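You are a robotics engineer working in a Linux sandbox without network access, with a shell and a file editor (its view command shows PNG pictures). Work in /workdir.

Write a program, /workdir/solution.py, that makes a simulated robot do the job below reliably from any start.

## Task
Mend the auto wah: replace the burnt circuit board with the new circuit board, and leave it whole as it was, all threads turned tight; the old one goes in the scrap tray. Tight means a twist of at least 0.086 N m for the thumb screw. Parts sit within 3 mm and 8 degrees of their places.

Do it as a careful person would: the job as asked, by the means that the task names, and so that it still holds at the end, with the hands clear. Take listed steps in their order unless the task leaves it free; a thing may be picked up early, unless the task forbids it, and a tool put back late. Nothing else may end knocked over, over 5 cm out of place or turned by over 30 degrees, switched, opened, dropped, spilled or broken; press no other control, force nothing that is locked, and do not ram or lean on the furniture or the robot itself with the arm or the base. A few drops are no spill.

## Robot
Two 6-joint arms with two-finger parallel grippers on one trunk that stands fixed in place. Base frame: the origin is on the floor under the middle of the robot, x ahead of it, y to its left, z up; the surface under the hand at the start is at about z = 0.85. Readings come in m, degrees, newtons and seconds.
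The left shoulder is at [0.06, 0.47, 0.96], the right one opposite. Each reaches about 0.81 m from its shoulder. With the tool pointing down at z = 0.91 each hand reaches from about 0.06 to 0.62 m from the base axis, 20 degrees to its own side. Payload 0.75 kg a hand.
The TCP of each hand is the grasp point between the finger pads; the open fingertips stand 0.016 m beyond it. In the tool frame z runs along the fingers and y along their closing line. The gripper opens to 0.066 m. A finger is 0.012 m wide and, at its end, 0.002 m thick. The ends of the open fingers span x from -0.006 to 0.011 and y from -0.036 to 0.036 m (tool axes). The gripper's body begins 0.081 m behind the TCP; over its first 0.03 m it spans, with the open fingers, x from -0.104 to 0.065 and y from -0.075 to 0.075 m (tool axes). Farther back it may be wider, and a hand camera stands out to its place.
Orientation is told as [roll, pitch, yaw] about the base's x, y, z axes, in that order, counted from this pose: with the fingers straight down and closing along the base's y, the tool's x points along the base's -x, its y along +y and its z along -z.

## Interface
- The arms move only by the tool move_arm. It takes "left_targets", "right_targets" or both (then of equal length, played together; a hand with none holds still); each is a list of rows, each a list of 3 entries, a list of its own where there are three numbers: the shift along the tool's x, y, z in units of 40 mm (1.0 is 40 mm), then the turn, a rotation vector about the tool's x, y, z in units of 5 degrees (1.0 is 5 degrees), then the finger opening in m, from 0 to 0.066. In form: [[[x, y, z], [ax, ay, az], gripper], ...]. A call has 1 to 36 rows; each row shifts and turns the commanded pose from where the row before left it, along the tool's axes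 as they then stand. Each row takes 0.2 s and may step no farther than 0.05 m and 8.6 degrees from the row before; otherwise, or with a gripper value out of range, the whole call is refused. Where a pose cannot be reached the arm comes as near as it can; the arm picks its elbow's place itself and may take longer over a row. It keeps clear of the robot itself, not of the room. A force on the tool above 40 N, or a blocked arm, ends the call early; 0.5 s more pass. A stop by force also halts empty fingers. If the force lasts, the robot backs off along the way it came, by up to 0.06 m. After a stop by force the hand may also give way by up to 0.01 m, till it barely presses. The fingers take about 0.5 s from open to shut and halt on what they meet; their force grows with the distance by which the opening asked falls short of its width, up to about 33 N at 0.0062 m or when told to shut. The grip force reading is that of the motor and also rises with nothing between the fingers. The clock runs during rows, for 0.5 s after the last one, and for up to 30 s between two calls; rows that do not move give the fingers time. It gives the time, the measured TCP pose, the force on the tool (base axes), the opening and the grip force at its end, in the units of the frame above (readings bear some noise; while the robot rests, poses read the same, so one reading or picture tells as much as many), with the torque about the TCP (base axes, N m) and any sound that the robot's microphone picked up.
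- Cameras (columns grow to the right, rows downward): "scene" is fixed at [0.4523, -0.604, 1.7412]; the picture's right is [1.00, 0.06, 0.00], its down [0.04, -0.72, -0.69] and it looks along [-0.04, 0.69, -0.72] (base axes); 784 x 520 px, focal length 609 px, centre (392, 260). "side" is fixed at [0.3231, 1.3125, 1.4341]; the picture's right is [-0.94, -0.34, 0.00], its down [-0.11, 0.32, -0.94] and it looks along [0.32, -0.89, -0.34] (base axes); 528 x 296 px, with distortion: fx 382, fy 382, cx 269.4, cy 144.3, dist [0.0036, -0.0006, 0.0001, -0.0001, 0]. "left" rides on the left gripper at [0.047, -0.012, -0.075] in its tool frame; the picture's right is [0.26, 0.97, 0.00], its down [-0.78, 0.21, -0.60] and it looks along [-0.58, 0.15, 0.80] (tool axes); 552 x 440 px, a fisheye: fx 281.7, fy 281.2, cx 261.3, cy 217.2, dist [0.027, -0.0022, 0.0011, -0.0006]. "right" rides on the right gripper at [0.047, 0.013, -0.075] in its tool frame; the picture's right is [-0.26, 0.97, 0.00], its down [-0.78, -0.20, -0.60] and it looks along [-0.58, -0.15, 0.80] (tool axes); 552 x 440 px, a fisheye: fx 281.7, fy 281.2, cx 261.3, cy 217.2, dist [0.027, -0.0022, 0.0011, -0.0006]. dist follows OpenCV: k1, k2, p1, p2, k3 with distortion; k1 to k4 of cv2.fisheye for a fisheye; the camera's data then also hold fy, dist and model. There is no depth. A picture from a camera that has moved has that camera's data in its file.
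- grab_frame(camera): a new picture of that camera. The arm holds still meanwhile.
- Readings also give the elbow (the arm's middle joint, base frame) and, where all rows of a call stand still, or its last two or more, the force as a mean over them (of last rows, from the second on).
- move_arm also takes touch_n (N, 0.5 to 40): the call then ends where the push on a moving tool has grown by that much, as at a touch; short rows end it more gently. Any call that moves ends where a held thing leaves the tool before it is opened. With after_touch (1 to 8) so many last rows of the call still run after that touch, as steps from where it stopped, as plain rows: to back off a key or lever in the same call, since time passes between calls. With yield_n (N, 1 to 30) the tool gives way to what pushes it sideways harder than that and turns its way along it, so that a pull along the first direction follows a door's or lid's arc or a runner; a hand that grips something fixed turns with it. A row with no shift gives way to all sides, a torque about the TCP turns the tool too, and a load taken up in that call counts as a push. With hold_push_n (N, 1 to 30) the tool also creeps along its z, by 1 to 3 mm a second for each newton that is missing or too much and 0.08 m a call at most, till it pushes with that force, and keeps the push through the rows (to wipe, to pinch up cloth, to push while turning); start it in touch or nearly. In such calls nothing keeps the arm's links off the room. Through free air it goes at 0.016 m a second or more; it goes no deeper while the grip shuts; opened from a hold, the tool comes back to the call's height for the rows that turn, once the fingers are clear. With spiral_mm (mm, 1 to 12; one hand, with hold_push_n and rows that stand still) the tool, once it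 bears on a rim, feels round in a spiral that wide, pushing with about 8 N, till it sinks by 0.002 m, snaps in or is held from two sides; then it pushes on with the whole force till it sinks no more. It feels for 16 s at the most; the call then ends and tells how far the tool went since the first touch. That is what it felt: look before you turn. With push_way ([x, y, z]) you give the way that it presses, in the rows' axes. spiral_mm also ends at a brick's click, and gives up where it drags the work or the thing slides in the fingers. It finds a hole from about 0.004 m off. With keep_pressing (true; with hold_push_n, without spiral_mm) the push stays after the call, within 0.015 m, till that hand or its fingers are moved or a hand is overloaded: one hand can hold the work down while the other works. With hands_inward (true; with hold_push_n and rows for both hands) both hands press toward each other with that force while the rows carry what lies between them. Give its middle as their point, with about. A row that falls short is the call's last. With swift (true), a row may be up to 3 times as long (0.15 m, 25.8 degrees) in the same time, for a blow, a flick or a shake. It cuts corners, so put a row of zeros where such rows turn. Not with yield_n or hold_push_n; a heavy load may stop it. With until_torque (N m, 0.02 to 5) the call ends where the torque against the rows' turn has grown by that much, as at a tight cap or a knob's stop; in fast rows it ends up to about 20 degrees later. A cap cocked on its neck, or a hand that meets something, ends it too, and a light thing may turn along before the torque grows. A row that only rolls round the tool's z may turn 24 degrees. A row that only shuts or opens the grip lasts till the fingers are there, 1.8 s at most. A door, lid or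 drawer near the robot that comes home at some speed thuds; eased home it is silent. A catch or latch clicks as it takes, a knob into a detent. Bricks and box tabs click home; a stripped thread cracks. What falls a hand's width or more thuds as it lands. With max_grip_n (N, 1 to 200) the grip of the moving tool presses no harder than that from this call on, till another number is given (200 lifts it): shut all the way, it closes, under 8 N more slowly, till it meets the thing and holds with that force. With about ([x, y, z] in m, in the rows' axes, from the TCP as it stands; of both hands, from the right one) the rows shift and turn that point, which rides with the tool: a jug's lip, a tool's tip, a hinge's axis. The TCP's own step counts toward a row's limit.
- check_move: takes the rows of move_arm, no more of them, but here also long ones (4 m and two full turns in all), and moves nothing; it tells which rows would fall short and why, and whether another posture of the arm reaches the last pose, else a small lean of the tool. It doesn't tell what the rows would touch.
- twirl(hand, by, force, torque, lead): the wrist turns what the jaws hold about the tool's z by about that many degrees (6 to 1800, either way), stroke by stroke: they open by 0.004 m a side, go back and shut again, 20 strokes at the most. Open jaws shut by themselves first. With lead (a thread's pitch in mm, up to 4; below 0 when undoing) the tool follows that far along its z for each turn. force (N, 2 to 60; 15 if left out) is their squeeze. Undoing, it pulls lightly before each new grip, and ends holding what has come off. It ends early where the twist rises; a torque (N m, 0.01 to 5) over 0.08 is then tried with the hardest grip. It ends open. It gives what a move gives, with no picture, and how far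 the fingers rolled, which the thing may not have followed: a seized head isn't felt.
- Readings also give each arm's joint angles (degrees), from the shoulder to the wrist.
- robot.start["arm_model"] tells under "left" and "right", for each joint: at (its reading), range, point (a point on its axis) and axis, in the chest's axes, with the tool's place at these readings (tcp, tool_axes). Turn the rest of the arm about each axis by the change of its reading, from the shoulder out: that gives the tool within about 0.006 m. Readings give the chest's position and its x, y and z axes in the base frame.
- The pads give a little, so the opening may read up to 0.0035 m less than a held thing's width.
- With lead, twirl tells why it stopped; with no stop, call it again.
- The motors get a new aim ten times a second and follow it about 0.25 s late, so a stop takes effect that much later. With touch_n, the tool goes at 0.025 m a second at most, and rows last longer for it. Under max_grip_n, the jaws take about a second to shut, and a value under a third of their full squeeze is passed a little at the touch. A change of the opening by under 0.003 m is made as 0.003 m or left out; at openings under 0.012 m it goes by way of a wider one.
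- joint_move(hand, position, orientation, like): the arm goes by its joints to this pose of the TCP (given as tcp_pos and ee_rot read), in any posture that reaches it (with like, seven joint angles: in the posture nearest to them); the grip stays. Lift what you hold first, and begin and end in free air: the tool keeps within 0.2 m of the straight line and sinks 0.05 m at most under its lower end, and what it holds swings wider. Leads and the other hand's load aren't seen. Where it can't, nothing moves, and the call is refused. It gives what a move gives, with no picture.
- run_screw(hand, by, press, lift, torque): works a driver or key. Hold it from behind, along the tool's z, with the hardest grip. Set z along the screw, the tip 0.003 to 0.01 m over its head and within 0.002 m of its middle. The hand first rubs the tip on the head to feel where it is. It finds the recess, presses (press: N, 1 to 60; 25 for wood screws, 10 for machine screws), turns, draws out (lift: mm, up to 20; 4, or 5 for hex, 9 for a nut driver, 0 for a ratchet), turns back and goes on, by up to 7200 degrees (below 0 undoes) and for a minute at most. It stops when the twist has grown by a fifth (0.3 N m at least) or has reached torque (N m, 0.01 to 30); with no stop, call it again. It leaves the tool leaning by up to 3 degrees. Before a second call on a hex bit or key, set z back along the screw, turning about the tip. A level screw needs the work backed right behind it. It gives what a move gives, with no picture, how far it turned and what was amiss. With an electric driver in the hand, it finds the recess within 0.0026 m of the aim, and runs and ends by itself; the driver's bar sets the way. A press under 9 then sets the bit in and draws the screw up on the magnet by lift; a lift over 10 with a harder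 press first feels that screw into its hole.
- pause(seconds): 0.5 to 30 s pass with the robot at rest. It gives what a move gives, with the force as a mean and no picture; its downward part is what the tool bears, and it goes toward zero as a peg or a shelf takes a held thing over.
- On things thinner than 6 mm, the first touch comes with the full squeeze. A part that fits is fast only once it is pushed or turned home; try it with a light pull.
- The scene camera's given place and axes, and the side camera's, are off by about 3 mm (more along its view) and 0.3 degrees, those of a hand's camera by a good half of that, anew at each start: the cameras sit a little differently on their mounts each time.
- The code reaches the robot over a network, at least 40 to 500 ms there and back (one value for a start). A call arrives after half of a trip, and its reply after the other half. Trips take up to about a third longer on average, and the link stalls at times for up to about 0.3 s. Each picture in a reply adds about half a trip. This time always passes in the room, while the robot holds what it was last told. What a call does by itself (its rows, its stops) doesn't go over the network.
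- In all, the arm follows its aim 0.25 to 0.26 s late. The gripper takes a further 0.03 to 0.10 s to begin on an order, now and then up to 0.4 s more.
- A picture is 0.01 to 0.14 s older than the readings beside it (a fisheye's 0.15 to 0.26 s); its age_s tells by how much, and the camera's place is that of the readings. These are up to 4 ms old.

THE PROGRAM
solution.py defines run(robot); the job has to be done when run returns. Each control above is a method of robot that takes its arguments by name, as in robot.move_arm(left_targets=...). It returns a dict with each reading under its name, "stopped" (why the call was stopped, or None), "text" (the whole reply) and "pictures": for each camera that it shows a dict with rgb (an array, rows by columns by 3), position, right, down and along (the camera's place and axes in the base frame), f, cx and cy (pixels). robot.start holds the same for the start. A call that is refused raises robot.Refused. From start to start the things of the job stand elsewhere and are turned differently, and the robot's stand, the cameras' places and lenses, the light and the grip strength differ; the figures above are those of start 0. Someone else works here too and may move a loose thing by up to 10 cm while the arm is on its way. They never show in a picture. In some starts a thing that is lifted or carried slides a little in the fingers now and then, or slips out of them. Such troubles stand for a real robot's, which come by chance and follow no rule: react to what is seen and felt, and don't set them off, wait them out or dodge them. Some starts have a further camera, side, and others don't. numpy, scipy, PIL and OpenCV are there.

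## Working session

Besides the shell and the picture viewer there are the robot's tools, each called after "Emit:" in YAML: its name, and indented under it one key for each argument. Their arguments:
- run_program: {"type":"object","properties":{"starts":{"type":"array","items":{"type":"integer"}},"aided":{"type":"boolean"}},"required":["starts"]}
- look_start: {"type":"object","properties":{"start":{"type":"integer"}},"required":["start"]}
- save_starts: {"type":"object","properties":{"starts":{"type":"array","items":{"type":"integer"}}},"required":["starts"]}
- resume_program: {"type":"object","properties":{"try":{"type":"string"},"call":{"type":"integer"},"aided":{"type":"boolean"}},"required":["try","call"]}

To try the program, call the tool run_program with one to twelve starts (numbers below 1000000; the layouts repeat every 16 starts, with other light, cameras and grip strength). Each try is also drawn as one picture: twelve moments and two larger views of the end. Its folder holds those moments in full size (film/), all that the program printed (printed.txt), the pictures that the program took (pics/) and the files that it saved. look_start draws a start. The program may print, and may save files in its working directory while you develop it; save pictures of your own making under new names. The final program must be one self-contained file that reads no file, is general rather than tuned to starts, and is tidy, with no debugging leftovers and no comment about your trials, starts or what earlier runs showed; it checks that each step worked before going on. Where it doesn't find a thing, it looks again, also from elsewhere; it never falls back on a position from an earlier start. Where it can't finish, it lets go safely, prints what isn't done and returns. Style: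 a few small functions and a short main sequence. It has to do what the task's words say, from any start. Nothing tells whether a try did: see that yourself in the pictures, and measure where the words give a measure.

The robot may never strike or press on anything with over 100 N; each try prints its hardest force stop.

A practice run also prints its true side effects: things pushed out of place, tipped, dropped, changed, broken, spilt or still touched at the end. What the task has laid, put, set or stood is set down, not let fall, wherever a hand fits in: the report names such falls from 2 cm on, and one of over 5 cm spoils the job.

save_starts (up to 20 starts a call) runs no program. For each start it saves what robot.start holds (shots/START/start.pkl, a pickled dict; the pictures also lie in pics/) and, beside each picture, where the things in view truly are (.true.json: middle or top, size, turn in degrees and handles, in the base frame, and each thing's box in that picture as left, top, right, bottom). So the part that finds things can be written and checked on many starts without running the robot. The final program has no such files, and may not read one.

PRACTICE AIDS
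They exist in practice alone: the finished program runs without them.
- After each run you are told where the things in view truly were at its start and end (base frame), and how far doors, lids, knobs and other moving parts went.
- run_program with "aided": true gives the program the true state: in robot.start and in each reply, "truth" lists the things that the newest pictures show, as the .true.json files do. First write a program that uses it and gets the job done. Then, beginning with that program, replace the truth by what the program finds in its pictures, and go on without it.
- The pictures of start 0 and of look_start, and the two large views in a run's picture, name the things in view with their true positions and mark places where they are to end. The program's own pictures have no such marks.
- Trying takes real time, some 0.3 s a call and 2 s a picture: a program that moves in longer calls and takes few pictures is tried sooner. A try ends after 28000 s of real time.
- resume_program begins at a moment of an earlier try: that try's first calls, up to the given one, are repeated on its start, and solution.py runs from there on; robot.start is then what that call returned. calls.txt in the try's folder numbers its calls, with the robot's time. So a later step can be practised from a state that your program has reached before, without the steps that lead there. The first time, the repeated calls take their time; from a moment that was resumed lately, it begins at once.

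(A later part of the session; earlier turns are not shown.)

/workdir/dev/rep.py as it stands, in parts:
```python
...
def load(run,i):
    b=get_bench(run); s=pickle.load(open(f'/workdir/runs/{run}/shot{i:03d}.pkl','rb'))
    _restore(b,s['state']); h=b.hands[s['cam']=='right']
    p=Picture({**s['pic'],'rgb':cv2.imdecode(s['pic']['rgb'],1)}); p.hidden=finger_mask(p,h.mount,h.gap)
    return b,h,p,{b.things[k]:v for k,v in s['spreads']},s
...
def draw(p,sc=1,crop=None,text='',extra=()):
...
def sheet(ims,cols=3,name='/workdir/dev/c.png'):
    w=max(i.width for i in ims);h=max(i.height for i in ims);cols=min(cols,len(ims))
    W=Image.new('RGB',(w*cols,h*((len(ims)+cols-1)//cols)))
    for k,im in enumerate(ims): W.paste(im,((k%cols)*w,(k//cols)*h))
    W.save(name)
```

```bash
cd /workdir; cat src/f_moves.py src/g_job.py src/z_dev.py
```

```text
# ---------------------------------------------------------------- picking and placing

# Where to aim, off a seat's middle and in thirds of its leeway, one time after another until a thing goes in.
OFFSETS = [(0, 0), (0, 0), (1, 0), (-1, 0), (0, 1), (0, -1), (1, 1), (-1, -1), (1, -1), (-1, 1), (2, 0), (-2, 0)]


def drawn_back(tool):
    """The pose from which the camera sees at travel height what it would see from tool."""
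    return tool @ pose((0, 0, (TRAVEL - tool[2, 3]) / tool[2, 2]))


def visit(bench, hand, thing, tool):
    """Fly over a thing, as for a pose of the tool, and look at it; if it isn't there, search for it."""
    bench.use(hand)
    hand.opening, hand.error = WIDE, hand.anchor
    hand.fly(drawn_back(tool))
    spreads = bench.context(thing)
    if thing.root() is not bench.case:
        spreads[thing.root()] = LYING
    if not bench.look(hand, spreads, search=40):
        missing = thing if any(other.seen for other in spreads) else thing.root()
        bench.find(missing, missing.world(), 0.13, hand)
        raise Trouble(f"the {missing.name} was not where it had been")


def hover(bench, hand, goal, thing):
    """Steer to goal(), which each picture of a thing makes more exact; tells whether that was seen."""
    for _ in range(3):
        hand.settle(goal())
        seen = bench.look(hand, bench.context(thing)) or bench.look(hand, bench.context(thing), search=10)
        if hand.is_at(goal(), 2.5 * MM):
            break
    return seen


def pick(bench, hand, thing, grip):
    def goal(height=0):
        return raised(thing.world() @ grip, height)

    hand.opening = thing.grip.opening
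    hand.shift(goal(35 * MM))
    seen = hover(bench, hand, lambda: goal(22 * MM), thing)
    if not (seen and hand.glide(goal(12 * MM)) and bench.look(hand, bench.context(thing))):
        raise Trouble(f"the {thing.name} has shifted")
    if not hand.glide(goal(), 3 * TOUCH):
        raise Trouble(f"the fingers don't get down to the {thing.name}")
    hand.grip(thing)
    thing.pass_to(hand)
    hand.shift(raised(hand.tool, 14 * MM), 3 * MM)
    hand.rise()


def pass_gate(bench, hand, seat, goal, gate, offset):
    """Take the held thing down past a height at which it can get caught; tells whether the way was free."""
    hand.glide(goal(gate + 11 * MM, offset))
    bench.look(hand, bench.context(seat.on))
    hand.glide(goal(gate + 2 * MM, offset))
    return hand.glide(goal(gate - 3.5 * MM, offset), TOUCH)


def insert(bench, hand, thing, seat, goal):
    """Lower the held thing until it is seen to sit; where it gets caught, lift it and aim a little aside."""
    for offset in np.array(OFFSETS) * seat.leeway / 3:
        hand.rise()
        hover(bench, hand, lambda: goal(seat.gates[0] + 22 * MM), seat.on)
        if not thing.seen:
            raise Trouble(f"the {thing.name} has slipped in the fingers")
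        if all(pass_gate(bench, hand, seat, goal, gate, offset) for gate in seat.gates):
            hand.touch_down()
            bench.look(hand, bench.context(seat.on))
            debug_print("   DOWN at", (-hand.miss(goal()) / U).round(1), seat.fits(thing))  # DEV
            if seat.fits(thing, seat.slide):
                return
        debug_print("   CAUGHT", thing.name, offset / MM, (-hand.miss(goal()) / U).round(1))  # DEV
        debug_truth(bench, thing)  # DEV
    raise Trouble(f"the {thing.name} doesn't go home")


def put(bench, hand, thing, seat, frame):
    """Set the held thing on a seat or on the mat, and see where it lies afterwards."""
    def goal(height=0, offset=(0, 0)):
        return pose((*offset, height)) @ (frame if seat is None else seat.on.world() @ frame) @ inv(thing.frame)

    hand.fly(goal())
    bench.look(hand, {})
    if seat:
        insert(bench, hand, thing, seat, goal)
    else:
        hand.settle(goal(22 * MM), 3 * MM)
        hand.glide(goal(8 * MM))
        hand.touch_down()
        debug_print("   DOWN at", (-hand.miss(goal()) / U).round(1))  # DEV
    hand.release(thing.grip.opening)
    thing.on, thing.frame = seat and seat.on, frame
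    hand.shift(raised(hand.tool, 25 * MM), 5 * MM)
    hand.opening = WIDE
    hand.shift(raised(hand.tool, 10 * MM))
    if not bench.look(hand, {**bench.context(thing), thing: seat.doubt if seat else LYING}, search=16):
        bench.find(thing, thing.world(), 0.13, hand)
    if seat and seat.fits(thing):
        thing.on, thing.frame = seat.on, frame
    debug_truth(bench, thing)  # DEV


def move(bench, thing, seat=None):
    """Take a thing one stage on its way to a seat, or to the mat; tells whether it got through that stage."""
    hand, grip, seat, frame = bench.plan(thing, seat)
    elsewhere = seat and seat.on.root() is not thing.root()
    if elsewhere:                           # the empty hand goes there first, to learn how its readings are off
        visit(bench, hand, seat.on, seat.on.world() @ frame @ grip)
        hover(bench, hand, lambda: raised(seat.on.world() @ frame @ grip, seat.gates[0] + 15 * MM), seat.on)
    error, planned = hand.error, thing.world()
    visit(bench, hand, thing, planned @ grip)
    if (abs(step_to(thing.world(), planned)) > spread(15, 15, 8, 8)).any():
        return False
    pick(bench, hand, thing, grip)
    if elsewhere:
        hand.error = error
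    put(bench, hand, thing, seat, frame)
    return True


def bring(bench, thing, seat):
    return seat.holds(thing) or (move(bench, thing, seat) and seat.holds(thing))


def let_go(bench):
    """After a mishap: set down what a hand still holds, or else note where it fell and free the fingers."""
    for hand in bench.hands:
        thing = bench.load(hand)
        if hand.opening and not thing:
            continue
        hand.wait()
        if thing and not hand.opening and abs(hand.gap - thing.grip.width) < 3 * MM:
            put(bench, hand, thing, *bench.place_for(hand, thing))
            continue
        if thing:
            thing.on, thing.frame = None, flat(*thing.world()[:2, 3], TABLE + thing.base, yaw_of(thing.world()))
        hand.release(min(hand.gap + 8 * MM, WIDE))
        hand.rise()
        if thing:
            bench.find(thing, thing.frame, 0.13, hand)


# ---------------------------------------------------------------- the thumb screws

def head_grip(screw, yaw, height=0):
    return upright(carry(screw.world(), (0, 0, 3.5 * MM + TIP + height)), yaw)


def go_to_screw(bench, screw):
    """Bring the nearer hand over a screw, with its fingers a little wider than the head."""
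    hand = min(bench.hands, key=lambda h: norm(h.arm(head_grip(screw, 0))))
    visit(bench, hand, screw, head_grip(screw, 0))
    hand.opening = screw.grip.opening
    if not hover(bench, hand, lambda: head_grip(screw, 0, 14 * MM), screw):
        raise Trouble("a thumb screw has shifted")
    return hand


def take_head(bench, hand, screw, roll):
    """Wind the wrist back to this angle and grip the head; tells how high that stands over its seat."""
    hand.wind(roll)
    if not hover(bench, hand, lambda: head_grip(screw, heading(hand.tool), 11 * MM), screw):
        raise Trouble("a thumb screw has shifted")
    hand.glide(head_grip(screw, heading(hand.tool)))
    hand.grip(screw)
    return screw.frame[2, 3] - SCREW_SEATS[0][2, 3]


def undo(bench, screw):
    """Turn a screw back until it has risen out of its thread."""
    hand, heights = go_to_screw(bench, screw), []
    while len(heights) < 14:
        heights.append(take_head(bench, hand, screw, -ROLL))
        hand.send(hand.rolls(hand.aim, ROLL))
        debug_reply(hand, "turned %.1f" % (heights[-1] / MM))  # DEV
        hand.release(screw.grip.opening)
        if len(heights) >= 8 and min(heights[-4:]) > THREAD / 2:
            return True
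    raise Trouble("a thumb screw doesn't come loose")


def tighten(bench, screw):
    """Turn a screw in until its head is down and, twice running, it withstands more twist than is asked for."""
    hand, refusals = go_to_screw(bench, screw), 0
    for twist in [0.15] * 13 + [0.11] * 5:  # fingers that slip on the head before the first still reach the second
        height = take_head(bench, hand, screw, ROLL)
        hand.send(hand.rolls(raised(hand.aim, -1.5 * MM), -ROLL, 9.5 * DEG), until_torque=twist)
        debug_reply(hand, "turned %.1f by %.0f" % (height / MM, (ROLL - hand.rolled(hand.tool)) / DEG))  # DEV
        refusals = refusals + 1 if height < THREAD / 2 and hand.rolled(hand.tool) > ROLL - 30 * DEG else 0
        hand.release(screw.grip.opening)
        if refusals == 2:
            debug_truth(bench, screw)  # DEV
            return True
    raise Trouble("a thumb screw doesn't get tight")


# ---------------------------------------------------------------- the job

def survey(bench):
    """Find the pedal, the new board and the tray, and show the pedal to each hand that can work at it."""
    bench.find(bench.case, flat(0.38, 0.05, 0), 0.25)
    for thing in (bench.new, bench.tray):
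        bench.find(thing, flat(0.38, bench.case.frame[1, 3] - 0.15, 0), 0.25)
    view, doubt = upright(bench.case.frame[:3, 3], 0), spread(15, 0, 0, 0.5)
    for hand in sorted(bench.hands, key=lambda h: norm(h.arm(view))):
        if np.isfinite(hand.strain(bench.case.frame @ bench.plate.grip.tools)).any():
            bench.use(hand)
            hand.fly(view)
            if not bench.look(hand, {bench.plate: FIXED, bench.case: doubt}, search=50):
                raise Trouble("the pedal was not recognised from close by")
            doubt = FIXED
    return True


def open_pedal(bench):
    if not move(bench, bench.plate):
        return False
    bench.old.on, bench.old.frame = bench.case, BOARD_SEAT
    bench.battery.on, bench.battery.frame = bench.old, BATTERY_SEAT
    return True


def steps(bench):
    """What to do, in order; each function tells whether it saw its step done."""
    in_tray = Seat(bench.tray, [flat(0, 0, TRAY_FLOOR, yaw * DEG) for yaw in (0, 15, -15, 90, -90, 180, 165, -165)],
                   [12], leeway=18)
    on_pins = Seat(bench.case, [BOARD_SEAT], [24, 8])
    in_pocket = Seat(bench.new, [BATTERY_SEAT], [6.5])
    on_case = Seat(bench.case, [np.eye(4)], [4.5])
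    in_holes = [Seat(bench.plate, [raised(seat, THREAD)], [8], leeway=3.5, doubt=IN_HOLE) for seat in SCREW_SEATS]
    first, second = bench.screws
    return [
        ("find the things", survey),
        ("undo the first screw", undo, first),
        ("put the first screw in the rack", bring, first, first.home),
        ("undo the second screw", undo, second),
        ("put the second screw in the rack", bring, second, second.home),
        ("take off the back plate", open_pedal),
        ("take out the battery", move, bench.battery),
        ("take out the burnt board", move, bench.old, in_tray),
        ("fit the new board", bring, bench.new, on_pins),
        ("put the battery back", bring, bench.battery, in_pocket),
        ("put the back plate on", bring, bench.plate, on_case),
        ("put the first screw back", bring, first, in_holes[0]),
        ("put the second screw back", bring, second, in_holes[1]),
        ("tighten the first screw", tighten, first),
        ("tighten the second screw", tighten, second),
        ("put the burnt board in the scrap tray", bring, bench.old, in_tray),
    ]


def attempt(bench, step, *things, tries=8):
    """Try a step until it is done, each time with empty hands."""
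    for _ in range(tries):
        try:
            let_go(bench)
            if step(bench, *things):
                return True
        except (Trouble, bench.robot.Refused) as trouble:
            print(f"Setback: {trouble}.")
            debug_trouble(bench, trouble)  # DEV
    return False


def withdraw(bench):
    bench.use(None)
    return True


def run(robot):
    robot = Proxy(robot)  # DEV
    bench = Bench(robot)
    to_do = steps(bench)
    debug_resume(bench, to_do)  # DEV
    while to_do and attempt(bench, *to_do[0][1:]):
        to_do.pop(0)
        if debug_step(bench, to_do): break  # DEV
    attempt(bench, withdraw)
    print("Not done: " + ", ".join(step[0] for step in to_do) + "." if to_do else "The auto wah is mended.")
    debug_truth(bench)  # DEV


import pickle, os, copy, sys
np.set_printoptions(precision=4, suppress=True, linewidth=200)
DBG = dict(n=0, quiet=False, last=None, call=0)
RESUME = None   # (run folder, call)
STOP = None
_Picture_init = Picture.__init__
def _init(self, data):
    _Picture_init(self, data); self.data = data
Picture.__init__ = _init
U = spread(1, 1, 1, 1)
def debug_print(*a):
    if DBG['quiet']: return
    if 'log' not in DBG: DBG['log'] = open('log.txt', 'w')
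    print(*a, file=DBG['log'], flush=True)
def debug_reply(hand, tag):
    l = hand.reply; h = hand.side
    ex = [x for x in l['text'].split('\n') if not x.startswith(('left_', 'right_', 'chest', 'clock', 'left joints', 'right joints', 'stops so far'))]
    if ex or tag != 'send':
        debug_print('#%d' % DBG['call'], tag, h, 't=%.1f' % l['clock'], 'tool', hand.tool[:3, 3], l[h + '_ee_rot'], 'F', l[h + '_wrist_force'], 'T', l[h + '_ft_torque'], 'gap', l[h + '_finger_gap'], l[h + '_grip_force'], ' | '.join(ex))
def debug_miss(hand, goal, before, turns, slope, touching):
    debug_print('   miss', (hand.miss(goal) / U).round(1), 'bias', (hand.bias / U).round(1), 'touch' if touching else '')
    with open('moves.pkl', 'ab') as f:
        pickle.dump(dict(side=hand.side, call=DBG['call'], before=before, read=hand.read, aim=hand.aim, turns=turns, slope=slope, slope2=hand.jacobian(), touching=touching,
                         bias=hand.bias.copy(), miss=hand.miss(goal), joints=hand.joints, shoulder=hand.shoulder, F=hand.reply[hand.side + '_wrist_force']), f)
def debug_glide(hand, trace, slack):
    debug_print('   glide' + ('!' if slack < 0.012 else ''), ' '.join('%.1f,%.1f,%.1f/%.1f' % (*(m[:3] / MM), lag / MM) for m, lag in trace), 'rot', (trace[-1][0][3:] / DEG).round(1))
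def _state(bench):
    ids = {x: k for k, x in enumerate(bench.things + bench.hands)}
    return dict(things=[(ids.get(t.on), t.frame) for t in bench.things], passed=[t.passed for t in bench.things],
                hands=[{k: v for k, v in vars(h).items() if k not in ('robot', 'rest')} for h in bench.hands])
def _restore(bench, state):
    every = bench.things + bench.hands
    for t, (on, frame) in zip(bench.things, state['things']): t.on, t.frame = None if on is None else every[on], frame
    for t, f in zip(bench.things, state.get('passed', ())): t.passed = f
    for h, d in zip(bench.hands, state['hands']): vars(h).update(d)
def debug_shot(hand, picture, spreads=(), search=0, tag=''):
    bench = DBG['bench']
    d = dict(pic=_pack(dict(pictures=dict(p=picture.data)))['pictures']['p'], cam=hand.side, tag=tag or DBG.get('step', ''), state=_state(bench),
             spreads=[(bench.things.index(t), s) for t, s in dict(spreads).items()], truth=DBG.get('truth'), search=search, call=DBG['call'])
    DBG['last'] = d; DBG['lastpic'] = picture; DBG['dump'] = bool(spreads)
    DBG['n'] += 1; pickle.dump(d, open('shot%03d.pkl' % DBG['n'], 'wb'))
    if not spreads: debug_print('   SHOT', DBG['n'], '#%d' % DBG['call'], hand.side)
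def debug_fit(picture, edges, close):
    picture.fit = [(e[2], e[5], c) for e, c in zip(edges, close)]
    if DBG.get('lastpic') is picture:
        DBG['last']['fit'] = picture.fit
        pickle.dump(DBG['last'], open('shot%03d.pkl' % DBG['n'], 'wb'))
def _show(t):
    f = t.frame
    if isinstance(t.on, Hand): f = pose(turn=POINT_DOWN) @ f
    r = Rotation.from_matrix(f[:3, :3]).as_euler('xyz', degrees=True)
    return '%s %.2f %s %s' % (t.name.split()[-1], t.match, (f[:3, 3] / MM).round(1).tolist(), r.round(1).tolist())
def debug_look(hand, spreads):
    debug_print('   LOOK', DBG['n'], '#%d' % DBG['call'], hand.side, (hand.error / U).round(1), ' | '.join(_show(t) for t in spreads))
def debug_plan(bench, thing, hand, grip, goal, cost):
    g = thing.grip.tools[grip]
    debug_print('   PLAN', thing.name, bench.hands[hand].side, 'yaw', round(heading(g) / DEG), 'lean', round(np.arcsin((spin((0, 0, -heading(g))) @ g[:3, 2])[0]) / DEG),
                'to', goal[0] and goal[0].on.name, goal[1][:3, 3], round(yaw_of(goal[1]) / DEG), 'cost %.2f' % cost)
def debug_truth(bench, thing=None):
    if 'truth' not in bench.robot.start: return
    for t in bench.robot.grab_frame(camera='scene')['truth']:
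        names = ('board', 'blue batt', 'plate', 'screw', 'pedal case', 'scrap') if thing is None else (thing.name.split()[0].replace('battery', 'blue batt'), 'pedal case')
        if any(n in t['name'] for n in names) and 'centre' in t:
            debug_print('   TRUE', t['name'], t['centre'], t['yaw'], t['tilt'], t['foot_top_z'])
def debug_step(bench, to_do):
    DBG['step'] = to_do[0][0] if to_do else 'end'
    clock = max(h.reply['clock'] for h in bench.hands)
    debug_print('=== STEP', DBG['step'], '#%d' % DBG['call'], 't=%.0f' % clock)
    pickle.dump((len(to_do), DBG['n'], _state(bench)), open('ckpt%04d.pkl' % DBG['call'], 'wb'))
    DBG['to_do'] = to_do
    return STOP is not None and STOP in DBG['step']
def debug_trouble(bench, trouble):
    debug_print('!!! TROUBLE', trouble, '#%d' % DBG['call'], 't=%.0f' % max(h.reply['clock'] for h in bench.hands))
    debug_truth(bench)
    if 'to_do' in DBG: pickle.dump((len(DBG['to_do']), DBG['n'], _state(bench)), open('ckpt%04d.pkl' % DBG['call'], 'wb'))
    DBG['troubles'] = DBG.get('troubles', 0) + 1
    if DBG['troubles'] > MAX_TROUBLES: raise SystemError('too many troubles')
MAX_TROUBLES = 8
def debug_resume(bench, to_do):
    DBG['bench'] = bench
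    if RESUME:
        left, DBG['n'], state = pickle.load(open('/workdir/runs/%s/ckpt%04d.pkl' % RESUME, 'rb'))
        _restore(bench, state); del to_do[:len(to_do) - left]; DBG['call'] = RESUME[1]
    DBG['to_do'] = to_do
def _pack(r):
    r = dict(r)
    if r.get('pictures'):
        r['pictures'] = {c: {**p, 'rgb': cv2.imencode('.png', p['rgb'])[1]} for c, p in r['pictures'].items()}
    return r
class Proxy:
    def __init__(self, robot):
        self.robot = robot; self.Refused = robot.Refused
        self.start = pickle.load(open('/workdir/runs/%s/start.pkl' % RESUME[0], 'rb')) if RESUME else robot.start
        pickle.dump(self.start, open('start.pkl', 'wb'))
    def __getattr__(self, name):
        def call(**k):
            DBG['call'] += 1
            r = getattr(self.robot, name)(**k)
            if r.get('truth'): DBG['truth'] = r['truth']
            return r
        return call
```

```bash
cd /workdir; ls runs | tail -30; cat dev/rep.py dev/multi.py dev/sum.sh mk.sh mkfinal.sh; grep -n "take out the battery" -A75 runs/031_start78/log.txt | cut -c1-330
```

```text
029_start54
029_start55
029_start56
029_start57
029_start58
029_start59
030_start60
030_start61
030_start62
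030_start63
030_start64
030_start65
030_start66
030_start67
030_start68
030_start69
030_start70
030_start71
031_start72
031_start73
031_start74
031_start75
031_start76
031_start77
031_start78
031_start79
031_start80
031_start81
031_start82
031_start83
exec(open('/workdir/dev/lib.py').read())
DBG['quiet']=True
from PIL import Image, ImageDraw
class FakeRobot:
    def __init__(s,run): s.start=pickle.load(open(f'/workdir/runs/{run}/start.pkl','rb'))
_B={}
def get_bench(run):
    if run not in _B: _B[run]=FakeRobot(run)
    r=_B[run]
    if not hasattr(r,'hands'): r.hands=Bench(r).hands
    global Hand
    H=Hand; it=iter(r.hands); Hand=lambda *a: next(it)
    try: b=Bench(r)
    finally: Hand=H
    return b
def load(run,i):
    b=get_bench(run); s=pickle.load(open(f'/workdir/runs/{run}/shot{i:03d}.pkl','rb'))
    _restore(b,s['state']); h=b.hands[s['cam']=='right']
    p=Picture({**s['pic'],'rgb':cv2.imdecode(s['pic']['rgb'],1)}); p.hidden=finger_mask(p,h.mount,h.gap)
    return b,h,p,{b.things[k]:v for k,v in s['spreads']},s
def nshots(run): return len(glob.glob(f'/workdir/runs/{run}/shot*.pkl'))
def draw(p,sc=1,crop=None,text='',extra=()):
    im=Image.fromarray(p.data['rgb'])
    if crop: im=im.crop(crop)
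    im=im.resize((int(im.width*sc),int(im.height*sc)),Image.BICUBIC);D=ImageDraw.Draw(im)
    o0=np.array(crop[:2] if crop else (0,0))
    for uv,ok,c in getattr(p,'fit',[]):
        for q,o,k in zip((uv+.5-o0)*sc,ok,c): D.ellipse([q[0]-1,q[1]-1,q[0]+1,q[1]+1],fill=(0,255,0) if o and k else (255,0,0) if o else (255,0,255))
    for q in extra:
        q=(q+.5-o0)*sc; D.ellipse([q[0]-1,q[1]-1,q[0]+1,q[1]+1],fill=(0,255,255))
    D.text((3,3),text,fill=(255,0,255)); return im
def sheet(ims,cols=3,name='/workdir/dev/c.png'):
    w=max(i.width for i in ims);h=max(i.height for i in ims);cols=min(cols,len(ims))
    W=Image.new('RGB',(w*cols,h*((len(ims)+cols-1)//cols)))
    for k,im in enumerate(ims): W.paste(im,((k%cols)*w,(k//cols)*h))
    W.save(name)
# multi.py scale cols crop run:idx ...
import sys,subprocess
from PIL import Image
ims=[]
for a in sys.argv[4:]:
    r,i,*x=a.split(':')
    subprocess.run(['python3','/workdir/dev/show.py',r,i,sys.argv[1],'1',sys.argv[3],*x]);ims.append(Image.open('/workdir/dev/c.png').copy())
w=max(i.width for i in ims);h=max(i.height for i in ims);cols=min(int(sys.argv[2]),len(ims))
W=Image.new('RGB',(w*cols,h*((len(ims)+cols-1)//cols)))
for k,im in enumerate(ims): W.paste(im,((k%cols)*w,(k//cols)*h))
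W.save('/workdir/dev/c.png')
#!/bin/bash
# sum.sh NNN : short account of a batch
for d in /workdir/runs/$1_*; do echo "--- $(basename $d)"
awk '/STEP/{s=$3" "$4" "$5" "$6" "$7; gsub(/the /,"",s); sub(/ #.*/,"",s)} /TROUBLE|CAUGHT/{x=$0; sub(/^ */,"",x); gsub(/  */," ",x); sub(/; the commanded pose is now the measured one/,"",x); print "   " s ": " substr(x,1,150)}' $d/log.txt | head -${2:-12}
grep -E "STEP (undo|tighten)|turned" $d/log.txt | awk '/STEP/{printf " | "; next} {if ($4=="by") printf "%s ", ($5>=329?".":$5); else printf "%s ", $3}'; echo
done
#!/bin/bash
# mk.sh [python line to append]
cd /workdir; cat src/[a-y]_*.py src/z_dev.py > solution.py; for l in "$@"; do echo "$l" >> solution.py; done; python3 -m py_compile solution.py
#!/bin/bash
cd /workdir; cat src/[a-y]_*.py | grep -v '# DEV$' > solution.py; python3 -m py_compile solution.py
189:=== STEP take out the battery #352 t=460
190-   PLAN battery left yaw 0 lean 0 to None [0.518  0.2683 0.85  ] 0 cost 0.37
191-   miss [-0.   0.1 -1.1  0.2  0.4  0.3] bias [ 0.2 -0.4  1.4 -0.  -0.2  0.1] 
192-   miss [-1.3  0.7 -0.2  0.   0.   0. ] bias [-0.3 -0.1  1.3 -0.  -0.2  0.1] 
193-   LOOK 45 #357 left [ 0.1 -1.3 -0.9 -3.   0.3  3.3] battery 0.98 [-0.0, -15.7, 1.6] [0.0, 0.0, -0.1] | board 0.85 [-0.3, 0.0, -24.0] [0.0, 0.0, 0.3] | case 0.95 [413.0, 123.3, 908.0] [0.0, 0.0, 0.1]
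194-   miss [ 0.7 -0.1 -0.4  0.2  0.3  0.2] bias [-0.  -0.2  1.2  0.  -0.   0.2] 
195-   miss [ 1.  -1.2 -0.2 -0.1  0.3 -0.1] bias [ 0.4 -0.7  1.2  0.   0.   0.1] 
196-   LOOK 46 #361 left [ 0.6 -0.6 -1.  -3.   0.3  3.7] battery 0.95 [-0.0, -15.8, 1.6] [0.0, 0.0, 0.0] | board 0.74 [-0.2, 0.0, -24.0] [0.0, 0.0, 0.3] | case 0.90 [413.0, 123.3, 908.0] [0.0, 0.0, 0.1]
197-   glide 0.4,-2.1,-8.4/0.0 0.1,-1.9,-6.2/0.4 -0.2,-1.6,-3.1/-0.1 -1.1,-0.6,-0.0/-0.5 rot [-0.4  0.2  0. ]
198-   LOOK 47 #366 left [ 0.5 -0.5 -1.2 -3.   0.3  3.7] battery 0.93 [0.0, -15.8, 1.6] [0.0, 0.0, 0.0] | board 0.75 [-0.2, 0.0, -24.0] [0.0, 0.0, 0.3] | case 0.91 [413.0, 123.3, 908.0] [0.0, 0.0, 0.1]
199-   glide -1.0,-0.5,-11.5/0.0 -0.6,-0.8,-8.8/0.3 -0.3,0.2,-6.7/1.1 1.1,0.7,-4.3/1.7 1.2,0.9,-0.9/1.2 1.4,0.6,0.5/0.6 rot [-0.3  0.2  0.2]
200-#372 gripped left t=482.0 tool [0.4136 0.1068 0.9057] [3.4, -0.4, -3.5] F [-2.9, 2.6, 3.5] T [0.05, -0.04, -0.01] gap 0.0252 33.3 
201-   miss [ 0.1 -0.9  3.  -0.3 -0.3  0.3] bias [ 0.4 -1.   2.7 -0.1 -0.1  0.2] 
202-   miss [-0.3 -0.   3.1 -0.1 -0.1 -0.2] bias [ 0.3 -1.   4.2 -0.1 -0.1  0.2] 
203-#375 send left t=488.5 tool [0.415  0.1065 0.9739] [3.7, 0.0, -3.6] F [2.1, -4.0, 2.1] T [0.24, 0.05, 0.02] gap 0.0 26.0 stopped in row 5 (left hand): the held thing left the tool; the commanded pose is now the measured one
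204-!!! TROUBLE the left hand was stopped: stopped in row 5 (left hand): the held thing left the tool; the commanded pose is now the measured one #375 t=488
205-   TRUE new circuit board [0.348, -0.027, 0.859] 30.0 0 [0.85, 0.868]
206-   TRUE blue battery [0.411, 0.105, 0.898] -86.0 15 [0.886, 0.911]
207-   TRUE back plate [0.411, 0.298, 0.857] -89.0 0 [0.85, 0.864]
208-   TRUE thumb screw [0.335, 0.142, 0.865] 28.0 0 [0.854, 0.876]
209-   TRUE thumb screw [0.335, 0.097, 0.865] -12.0 0 [0.854, 0.876]
210-   TRUE burnt circuit board [0.409, 0.12, 0.893] -90.0 0 [0.884, 0.902]
211-   TRUE wah pedal case [0.409, 0.12, 0.883] -90.0 0 [0.858, 0.908]
212-   TRUE scrap tray [0.51, -0.081, 0.864] -120.0 0 [0.85, 0.878]
213-   SHOT 48 #381 left
214-   search battery [(0.0, [0.426, 0.113, 0.85], -172), (0.0, [0.43, 0.113, 0.85], 7), (0.1, [0.413, 0.112, 0.85], 22), (0.42, [0.404, 0.106, 0.85], -159), (0.0, [0.42, 0.113, 0.862], -172), (0.0, [0.424, 0.113, 0.862], 7), (0.8, [0.403, 0.136, 0.863], 119), (0.46, [0.399, 0.109, 0.864], -156), (0.86, [0.417, 0.111, 0.886], 6)
215-   PLAN battery left yaw 0 lean 0 to None [0.518  0.2683 0.85  ] -90 cost 0.42
216-   LOOK 49 #384 left [ 0.5 -0.5 -1.2 -3.   0.3  3.7] battery 0.44 [402.5, 136.5, 863.2] [8.2, -5.8, -61.0]
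217-   SHOT 50 #387 left
218-   search battery [(1.0, [0.432, 0.108, 0.85], -171), (0.0, [0.433, 0.11, 0.85], 7), (0.0, [0.435, 0.092, 0.85], 0), (0.4, [0.407, 0.104, 0.85], -158), (0.0, [0.423, 0.11, 0.862], -172), (0.0, [0.427, 0.112, 0.862], 7), (0.0, [0.429, 0.094, 0.862], 0), (0.65, [0.427, 0.093, 0.864], -176), (0.91, [0.416, 0.111, 0.891], 6), (0
219-!!! TROUBLE the battery was not where it had been #387 t=504
220-   TRUE new circuit board [0.348, -0.027, 0.859] 30.0 0 [0.85, 0.868]
221-   TRUE blue battery [0.411, 0.105, 0.898] -86.0 15 [0.886, 0.911]
222-   TRUE back plate [0.411, 0.298, 0.857] -89.0 0 [0.85, 0.864]
223-   TRUE thumb screw [0.335, 0.142, 0.865] 28.0 0 [0.854, 0.876]
224-   TRUE thumb screw [0.335, 0.097, 0.865] -12.0 0 [0.854, 0.876]
225-   TRUE burnt circuit board [0.409, 0.12, 0.893] -90.0 0 [0.884, 0.902]
226-   TRUE wah pedal case [0.409, 0.12, 0.883] -90.0 0 [0.858, 0.908]
227-   TRUE scrap tray [0.51, -0.081, 0.864] -120.0 0 [0.85, 0.878]
228-   PLAN battery left yaw 0 lean 0 to None [0.518  0.2683 0.85  ] 0 cost 0.39
229-   LOOK 51 #391 left [ 0.5 -0.5 -1.2 -3.   0.3  4. ] battery 0.80 [431.8, 108.1, 850.0] [0.0, 0.0, 1.3]
230-   miss [-3.1  0.6 -7.7  0.8  1.2 -0.1] bias [-1.3 -0.9 -0.3  0.2  0.4  0.1] 
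231-   miss [-1.6  0.9 -9.3  0.8  0.7 -0.1] bias [-1.8 -0.7 -4.8  0.5  0.8  0.1] 
232-   miss [-1.6  0.9 -9.3  0.8  0.7 -0.1] bias [-2.3 -0.5 -9.   0.9  1.4  0. ] 
233-   miss [-1.6  0.8 -9.3  0.8  0.4 -0.1] bias [-2.9 -0.3 -9.   1.3  1.7  0. ] 
234-   LOOK 52 #397 left [ 0.5 -0.5 -1.2 -3.   0.3  4. ] battery 0.00 [431.8, 108.1, 850.0] [0.0, 0.0, 1.3]
235-   LOOK 53 #399 left [ 0.5 -0.5 -1.2 -3.   0.3  4. ] battery 0.00 [431.8, 108.1, 850.0] [0.0, 0.0, 1.3]
236-   miss [-1.6  0.8 -9.2  0.6  0.2 -0.2] bias [-3.5 -0.1 -9.   1.4  1.8 -0.1] 
237-   miss [-1.6  0.7 -9.2  0.6  0.1 -0.2] bias [-4.2  0.1 -9.   1.5  1.8 -0.1] 
238-   miss [-1.5  0.6 -9.2  0.7  0.2 -0.2] bias [-4.7  0.3 -9.   1.6  1.8 -0.2] 
239-   LOOK 54 #404 left [ 0.5 -0.5 -1.2 -3.   0.3  4. ] battery 0.00 [431.8, 108.1, 850.0] [0.0, 0.0, 1.3]
240-   LOOK 55 #406 left [ 0.5 -0.5 -1.2 -3.   0.3  4. ] battery 0.00 [431.8, 108.1, 850.0] [0.0, 0.0, 1.3]
241-   miss [-1.4  0.6 -9.2  0.7  0.1  0. ] bias [-5.2  0.5 -9.   1.7  1.8 -0.2] 
242-   miss [-1.4  0.5 -9.2  0.7  0.1  0. ] bias [-5.7  0.6 -9.   1.8  1.8 -0.2] 
243-   miss [-1.4  0.5 -9.2  0.7  0.1  0. ] bias [-6.   0.7 -9.   1.8  1.8 -0.2] 
244-   LOOK 56 #411 left [ 0.5 -0.5 -1.2 -3.   0.3  4. ] battery 0.00 [431.8, 108.1, 850.0] [0.0, 0.0, 1.3]
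245-   LOOK 57 #413 left [ 0.5 -0.5 -1.2 -3.   0.3  4. ] battery 0.00 [431.8, 108.1, 850.0] [0.0, 0.0, 1.3]
246-!!! TROUBLE the battery has shifted #413 t=527
247-   TRUE new circuit board [0.348, -0.027, 0.859] 30.0 0 [0.85, 0.868]
248-   TRUE blue battery [0.412, 0.106, 0.902] -85.0 68 [0.886, 0.918]
249-   TRUE back plate [0.411, 0.298, 0.857] -89.0 0 [0.85, 0.864]
250-   TRUE thumb screw [0.335, 0.142, 0.865] 28.0 0 [0.854, 0.876]
251-   TRUE thumb screw [0.335, 0.097, 0.865] -12.0 0 [0.854, 0.876]
252-   TRUE burnt circuit board [0.409, 0.12, 0.893] -90.0 0 [0.884, 0.902]
253-   TRUE wah pedal case [0.409, 0.12, 0.883] -90.0 0 [0.858, 0.908]
254-   TRUE scrap tray [0.51, -0.081, 0.864] -120.0 0 [0.85, 0.878]
255-   PLAN battery left yaw 0 lean 0 to None [0.518  0.2683 0.85  ] 0 cost 0.38
256-   miss [ 1.4 -2.2 12.8 -0.9 -1.   0.9] bias [-5.6 -0.2 -4.5  1.2  1.2  0.3] 
257-   miss [ 5.  -1.3 10.8 -1.2 -1.2 -0.3] bias [-2.6 -0.5  0.   0.3  0.4  0.1] 
258-   LOOK 58 #419 left [ 0.5 -0.5 -1.2 -3.   0.3  3.7] battery 0.00 [431.8, 108.1, 850.0] [0.0, 0.0, 1.3]
259-   miss [ 2.2 -1.8  5.4 -0.5 -0.5 -0.1] bias [-1.6 -1.3  3.7  0.   0.2  0.1] 
260-   miss [ 0.8 -1.   2.6 -0.2 -0.2 -0.1] bias [-1.3 -1.6  4.9 -0.   0.1  0.1] 
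261-   SHOT 59 #424 left
262-   search battery [(0.22, [0.413, 0.023, 0.85], -7), (0.24, [0.408, 0.023, 0.85], 174), (0.24, [0.417, 0.027, 0.85], 34), (0.23, [0.413, 0.025, 0.85], -146), (0.31, [0.4, 0.026, 0.862], 167), (0.32, [0.414, 0.024, 0.866], 2), (0.28, [0.412, 0.028, 0.864], -144), (0.68, [0.366, 0.139, 0.863], -164), (0.39, [0.403, 0.018, 0.88
263-!!! TROUBLE the battery was not where it had been #424 t=539
264-   TRUE new circuit board [0.348, -0.027, 0.859] 30.0 0 [0.85, 0.868]
```

```bash
cd /workdir; cat dev/lib.py | head -30; grep -n "search battery" runs/031_start78/log.txt | head -3; cat > dev/t1.py <<'E'
exec(open('/workdir/dev/rep.py').read())
ims=[]
for i in (48,50,51):
    b,h,p,sp,s=load('031_start78',i)
    ims.append(draw(p,1,None,str(i)))
sheet(ims,3)
E
python3 dev/t1.py
```

```text
import glob,pickle,json,sys,time
exec(''.join(open(f).read() for f in sorted(glob.glob('/workdir/src/[a-z]_*.py'))))

214:   search battery [(0.0, [0.426, 0.113, 0.85], -172), (0.0, [0.43, 0.113, 0.85], 7), (0.1, [0.413, 0.112, 0.85], 22), (0.42, [0.404, 0.106, 0.85], -159), (0.0, [0.42, 0.113, 0.862], -172), (0.0, [0.424, 0.113, 0.862], 7), (0.8, [0.403, 0.136, 0.863], 119), (0.46, [0.399, 0.109, 0.864], -156), (0.86, [0.417, 0.111, 0.886], 6), (0.89, [0.413, 0.11, 0.889], -175), (0.22, [0.4, 0.149, 0.887], -11), (0.62, [0.395, 0.108, 0.905], 7), (0.76, [0.407, 0.108, 0.909], 6), (0.76, [0.403, 0.107, 0.91], -174), (0.59, [0.413, 0.138, 0.909], 91), (0.59, [0.412, 0.134, 0.909], -88)]
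218:   search battery [(1.0, [0.432, 0.108, 0.85], -171), (0.0, [0.433, 0.11, 0.85], 7), (0.0, [0.435, 0.092, 0.85], 0), (0.4, [0.407, 0.104, 0.85], -158), (0.0, [0.423, 0.11, 0.862], -172), (0.0, [0.427, 0.112, 0.862], 7), (0.0, [0.429, 0.094, 0.862], 0), (0.65, [0.427, 0.093, 0.864], -176), (0.91, [0.416, 0.111, 0.891], 6), (0.9, [0.412, 0.111, 0.89], -174), (0.41, [0.4, 0.15, 0.885], -13), (0.39, [0.397, 0.151, 0.883], 166), (0.95, [0.41, 0.11, 0.896], 6), (0.87, [0.406, 0.11, 0.896], -174), (0.28, [0.4, 0.147, 0.91], -157), (0.33, [0.387, 0.154, 0.913], 139)]
262:   search battery [(0.22, [0.413, 0.023, 0.85], -7), (0.24, [0.408, 0.023, 0.85], 174), (0.24, [0.417, 0.027, 0.85], 34), (0.23, [0.413, 0.025, 0.85], -146), (0.31, [0.4, 0.026, 0.862], 167), (0.32, [0.414, 0.024, 0.866], 2), (0.28, [0.412, 0.028, 0.864], -144), (0.68, [0.366, 0.139, 0.863], -164), (0.39, [0.403, 0.018, 0.883], -72), (0.23, [0.408, 0.031, 0.879], -155), (0.29, [0.41, 0.035, 0.877], 20), (0.35, [0.402, 0.022, 0.881], 108), (0.63, [0.446, 0.114, 0.926], 14), (0.65, [0.442, 0.114, 0.927], -165), (0.61, [0.414, 0.106, 0.924], -165), (0.52, [0.399, 0.143, 0.896], 15)]
```

View /workdir/dev/c.png

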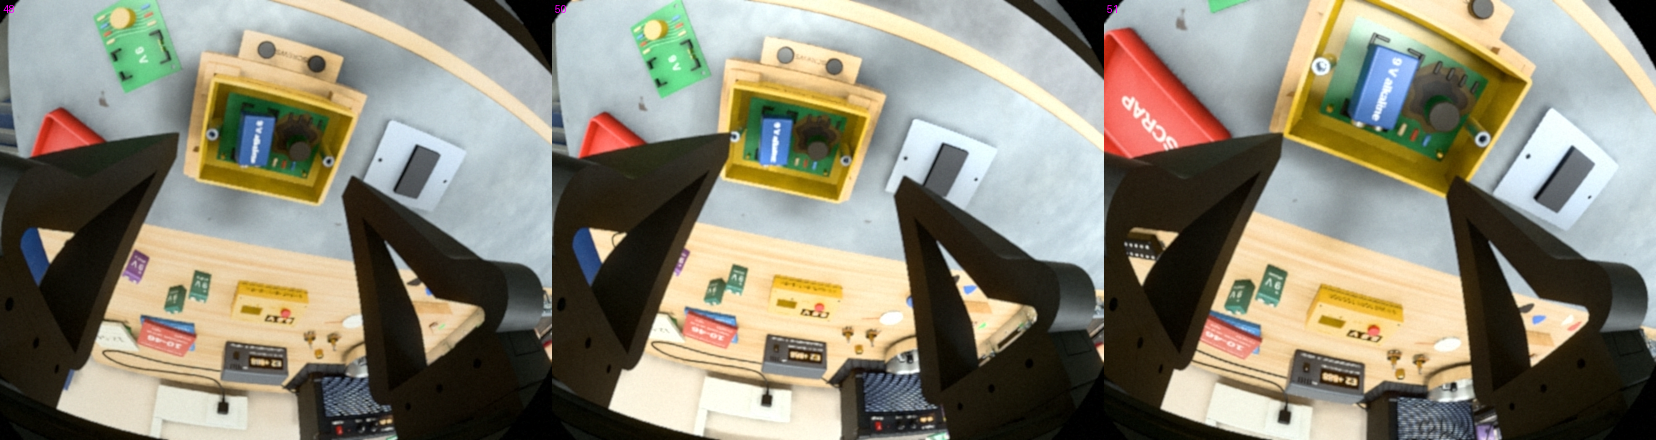

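```bash
cd /workdir; ls runs/031_start78 | grep -v -E "^(shot|ckpt)" ; grep -l "left the tool" runs/*/log.txt | while read f; do d=$(dirname $f); echo "$d: $(grep -E 'STEP|left the tool' $f | grep -B1 TROUBLE | grep -E 'STEP|TROUBLE' | cut -c1-70 | tr '\n' ' ')"; grep "send.*left the tool" $f | cut -c1-80; done
```

```text
calls.txt
film
film.png
log.txt
moves.pkl
pics
printed.txt
solution.py
start.pkl
runs/019_start13: !!! TROUBLE the left hand was stopped: stopped in row 3 (left hand): t 
#419 send left t=658.2 tool [0.4677 0.162  0.9069] [1.7, -2.8, 87.6] F [4.2, -1.
runs/019_start15: !!! TROUBLE the left hand was stopped: stopped in row 7 (left hand): t 
#362 send left t=520.5 tool [0.4079 0.2418 0.8867] [-1.1, -0.1, 3.3] F [-0.4, 0.
runs/025_start14: !!! TROUBLE the left hand was stopped: stopped in row 5 (left hand): t !!! TROUBLE the left hand was stopped: stopped in row 13 (left hand):  
#486 send left t=682.5 tool [0.4179 0.2976 0.9293] [1.9, 1.5, -3.4] F [-0.5, -0.
#1203 send left t=1590.2 tool [0.401  0.1387 0.9846] [-0.4, 1.5, 86.8] F [-1.0, 
runs/026_start21: !!! TROUBLE the left hand was stopped: stopped in row 2 (left hand): t 
#349 send left t=449.2 tool [0.4036 0.019  0.9711] [-0.4, -8.3, -3.5] F [-2.8, 5
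runs/027_start36: !!! TROUBLE the left hand was stopped: stopped in row 8 (left hand): t 
#602 send left t=696.0 tool [0.4123 0.293  0.9718] [-0.4, 0.0, 1.1] F [0.5, -0.8
runs/030_start61: !!! TROUBLE the right hand was stopped: stopped in row 9 (right hand): 
#373 send right t=484.2 tool [ 0.3996 -0.0225  0.9424] [2.9, -7.1, -1.8] F [-1.5
runs/030_start63: !!! TROUBLE the left hand was stopped: stopped in row 1 (left hand): t !!! TROUBLE the left hand was stopped: stopped in row 2 (left hand): t 
#509 send left t=743.1 tool [ 0.3394 -0.0626  0.9058] [0.3, 12.8, 103.6] F [1.0,
#1000 send left t=1338.6 tool [0.4058 0.0147 0.9748] [-1.4, -12.0, 2.5] F [-0.4,
runs/031_start78: !!! TROUBLE the left hand was stopped: stopped in row 5 (left hand): t 
#375 send left t=488.5 tool [0.415  0.1065 0.9739] [3.7, 0.0, -3.6] F [2.1, -4.0
runs/031_start82: !!! TROUBLE the left hand was stopped: stopped in row 5 (left hand): t !!! TROUBLE the left hand was stopped: stopped in row 3 (left hand): t 
#345 send left t=411.6 tool [0.3631 0.2205 0.9775] [0.5, -0.8, 7.2] F [-1.2, -0.
#659 send left t=730.4 tool [0.3687 0.295  0.9108] [0.2, -0.5, 5.2] F [1.3, -0.9
```

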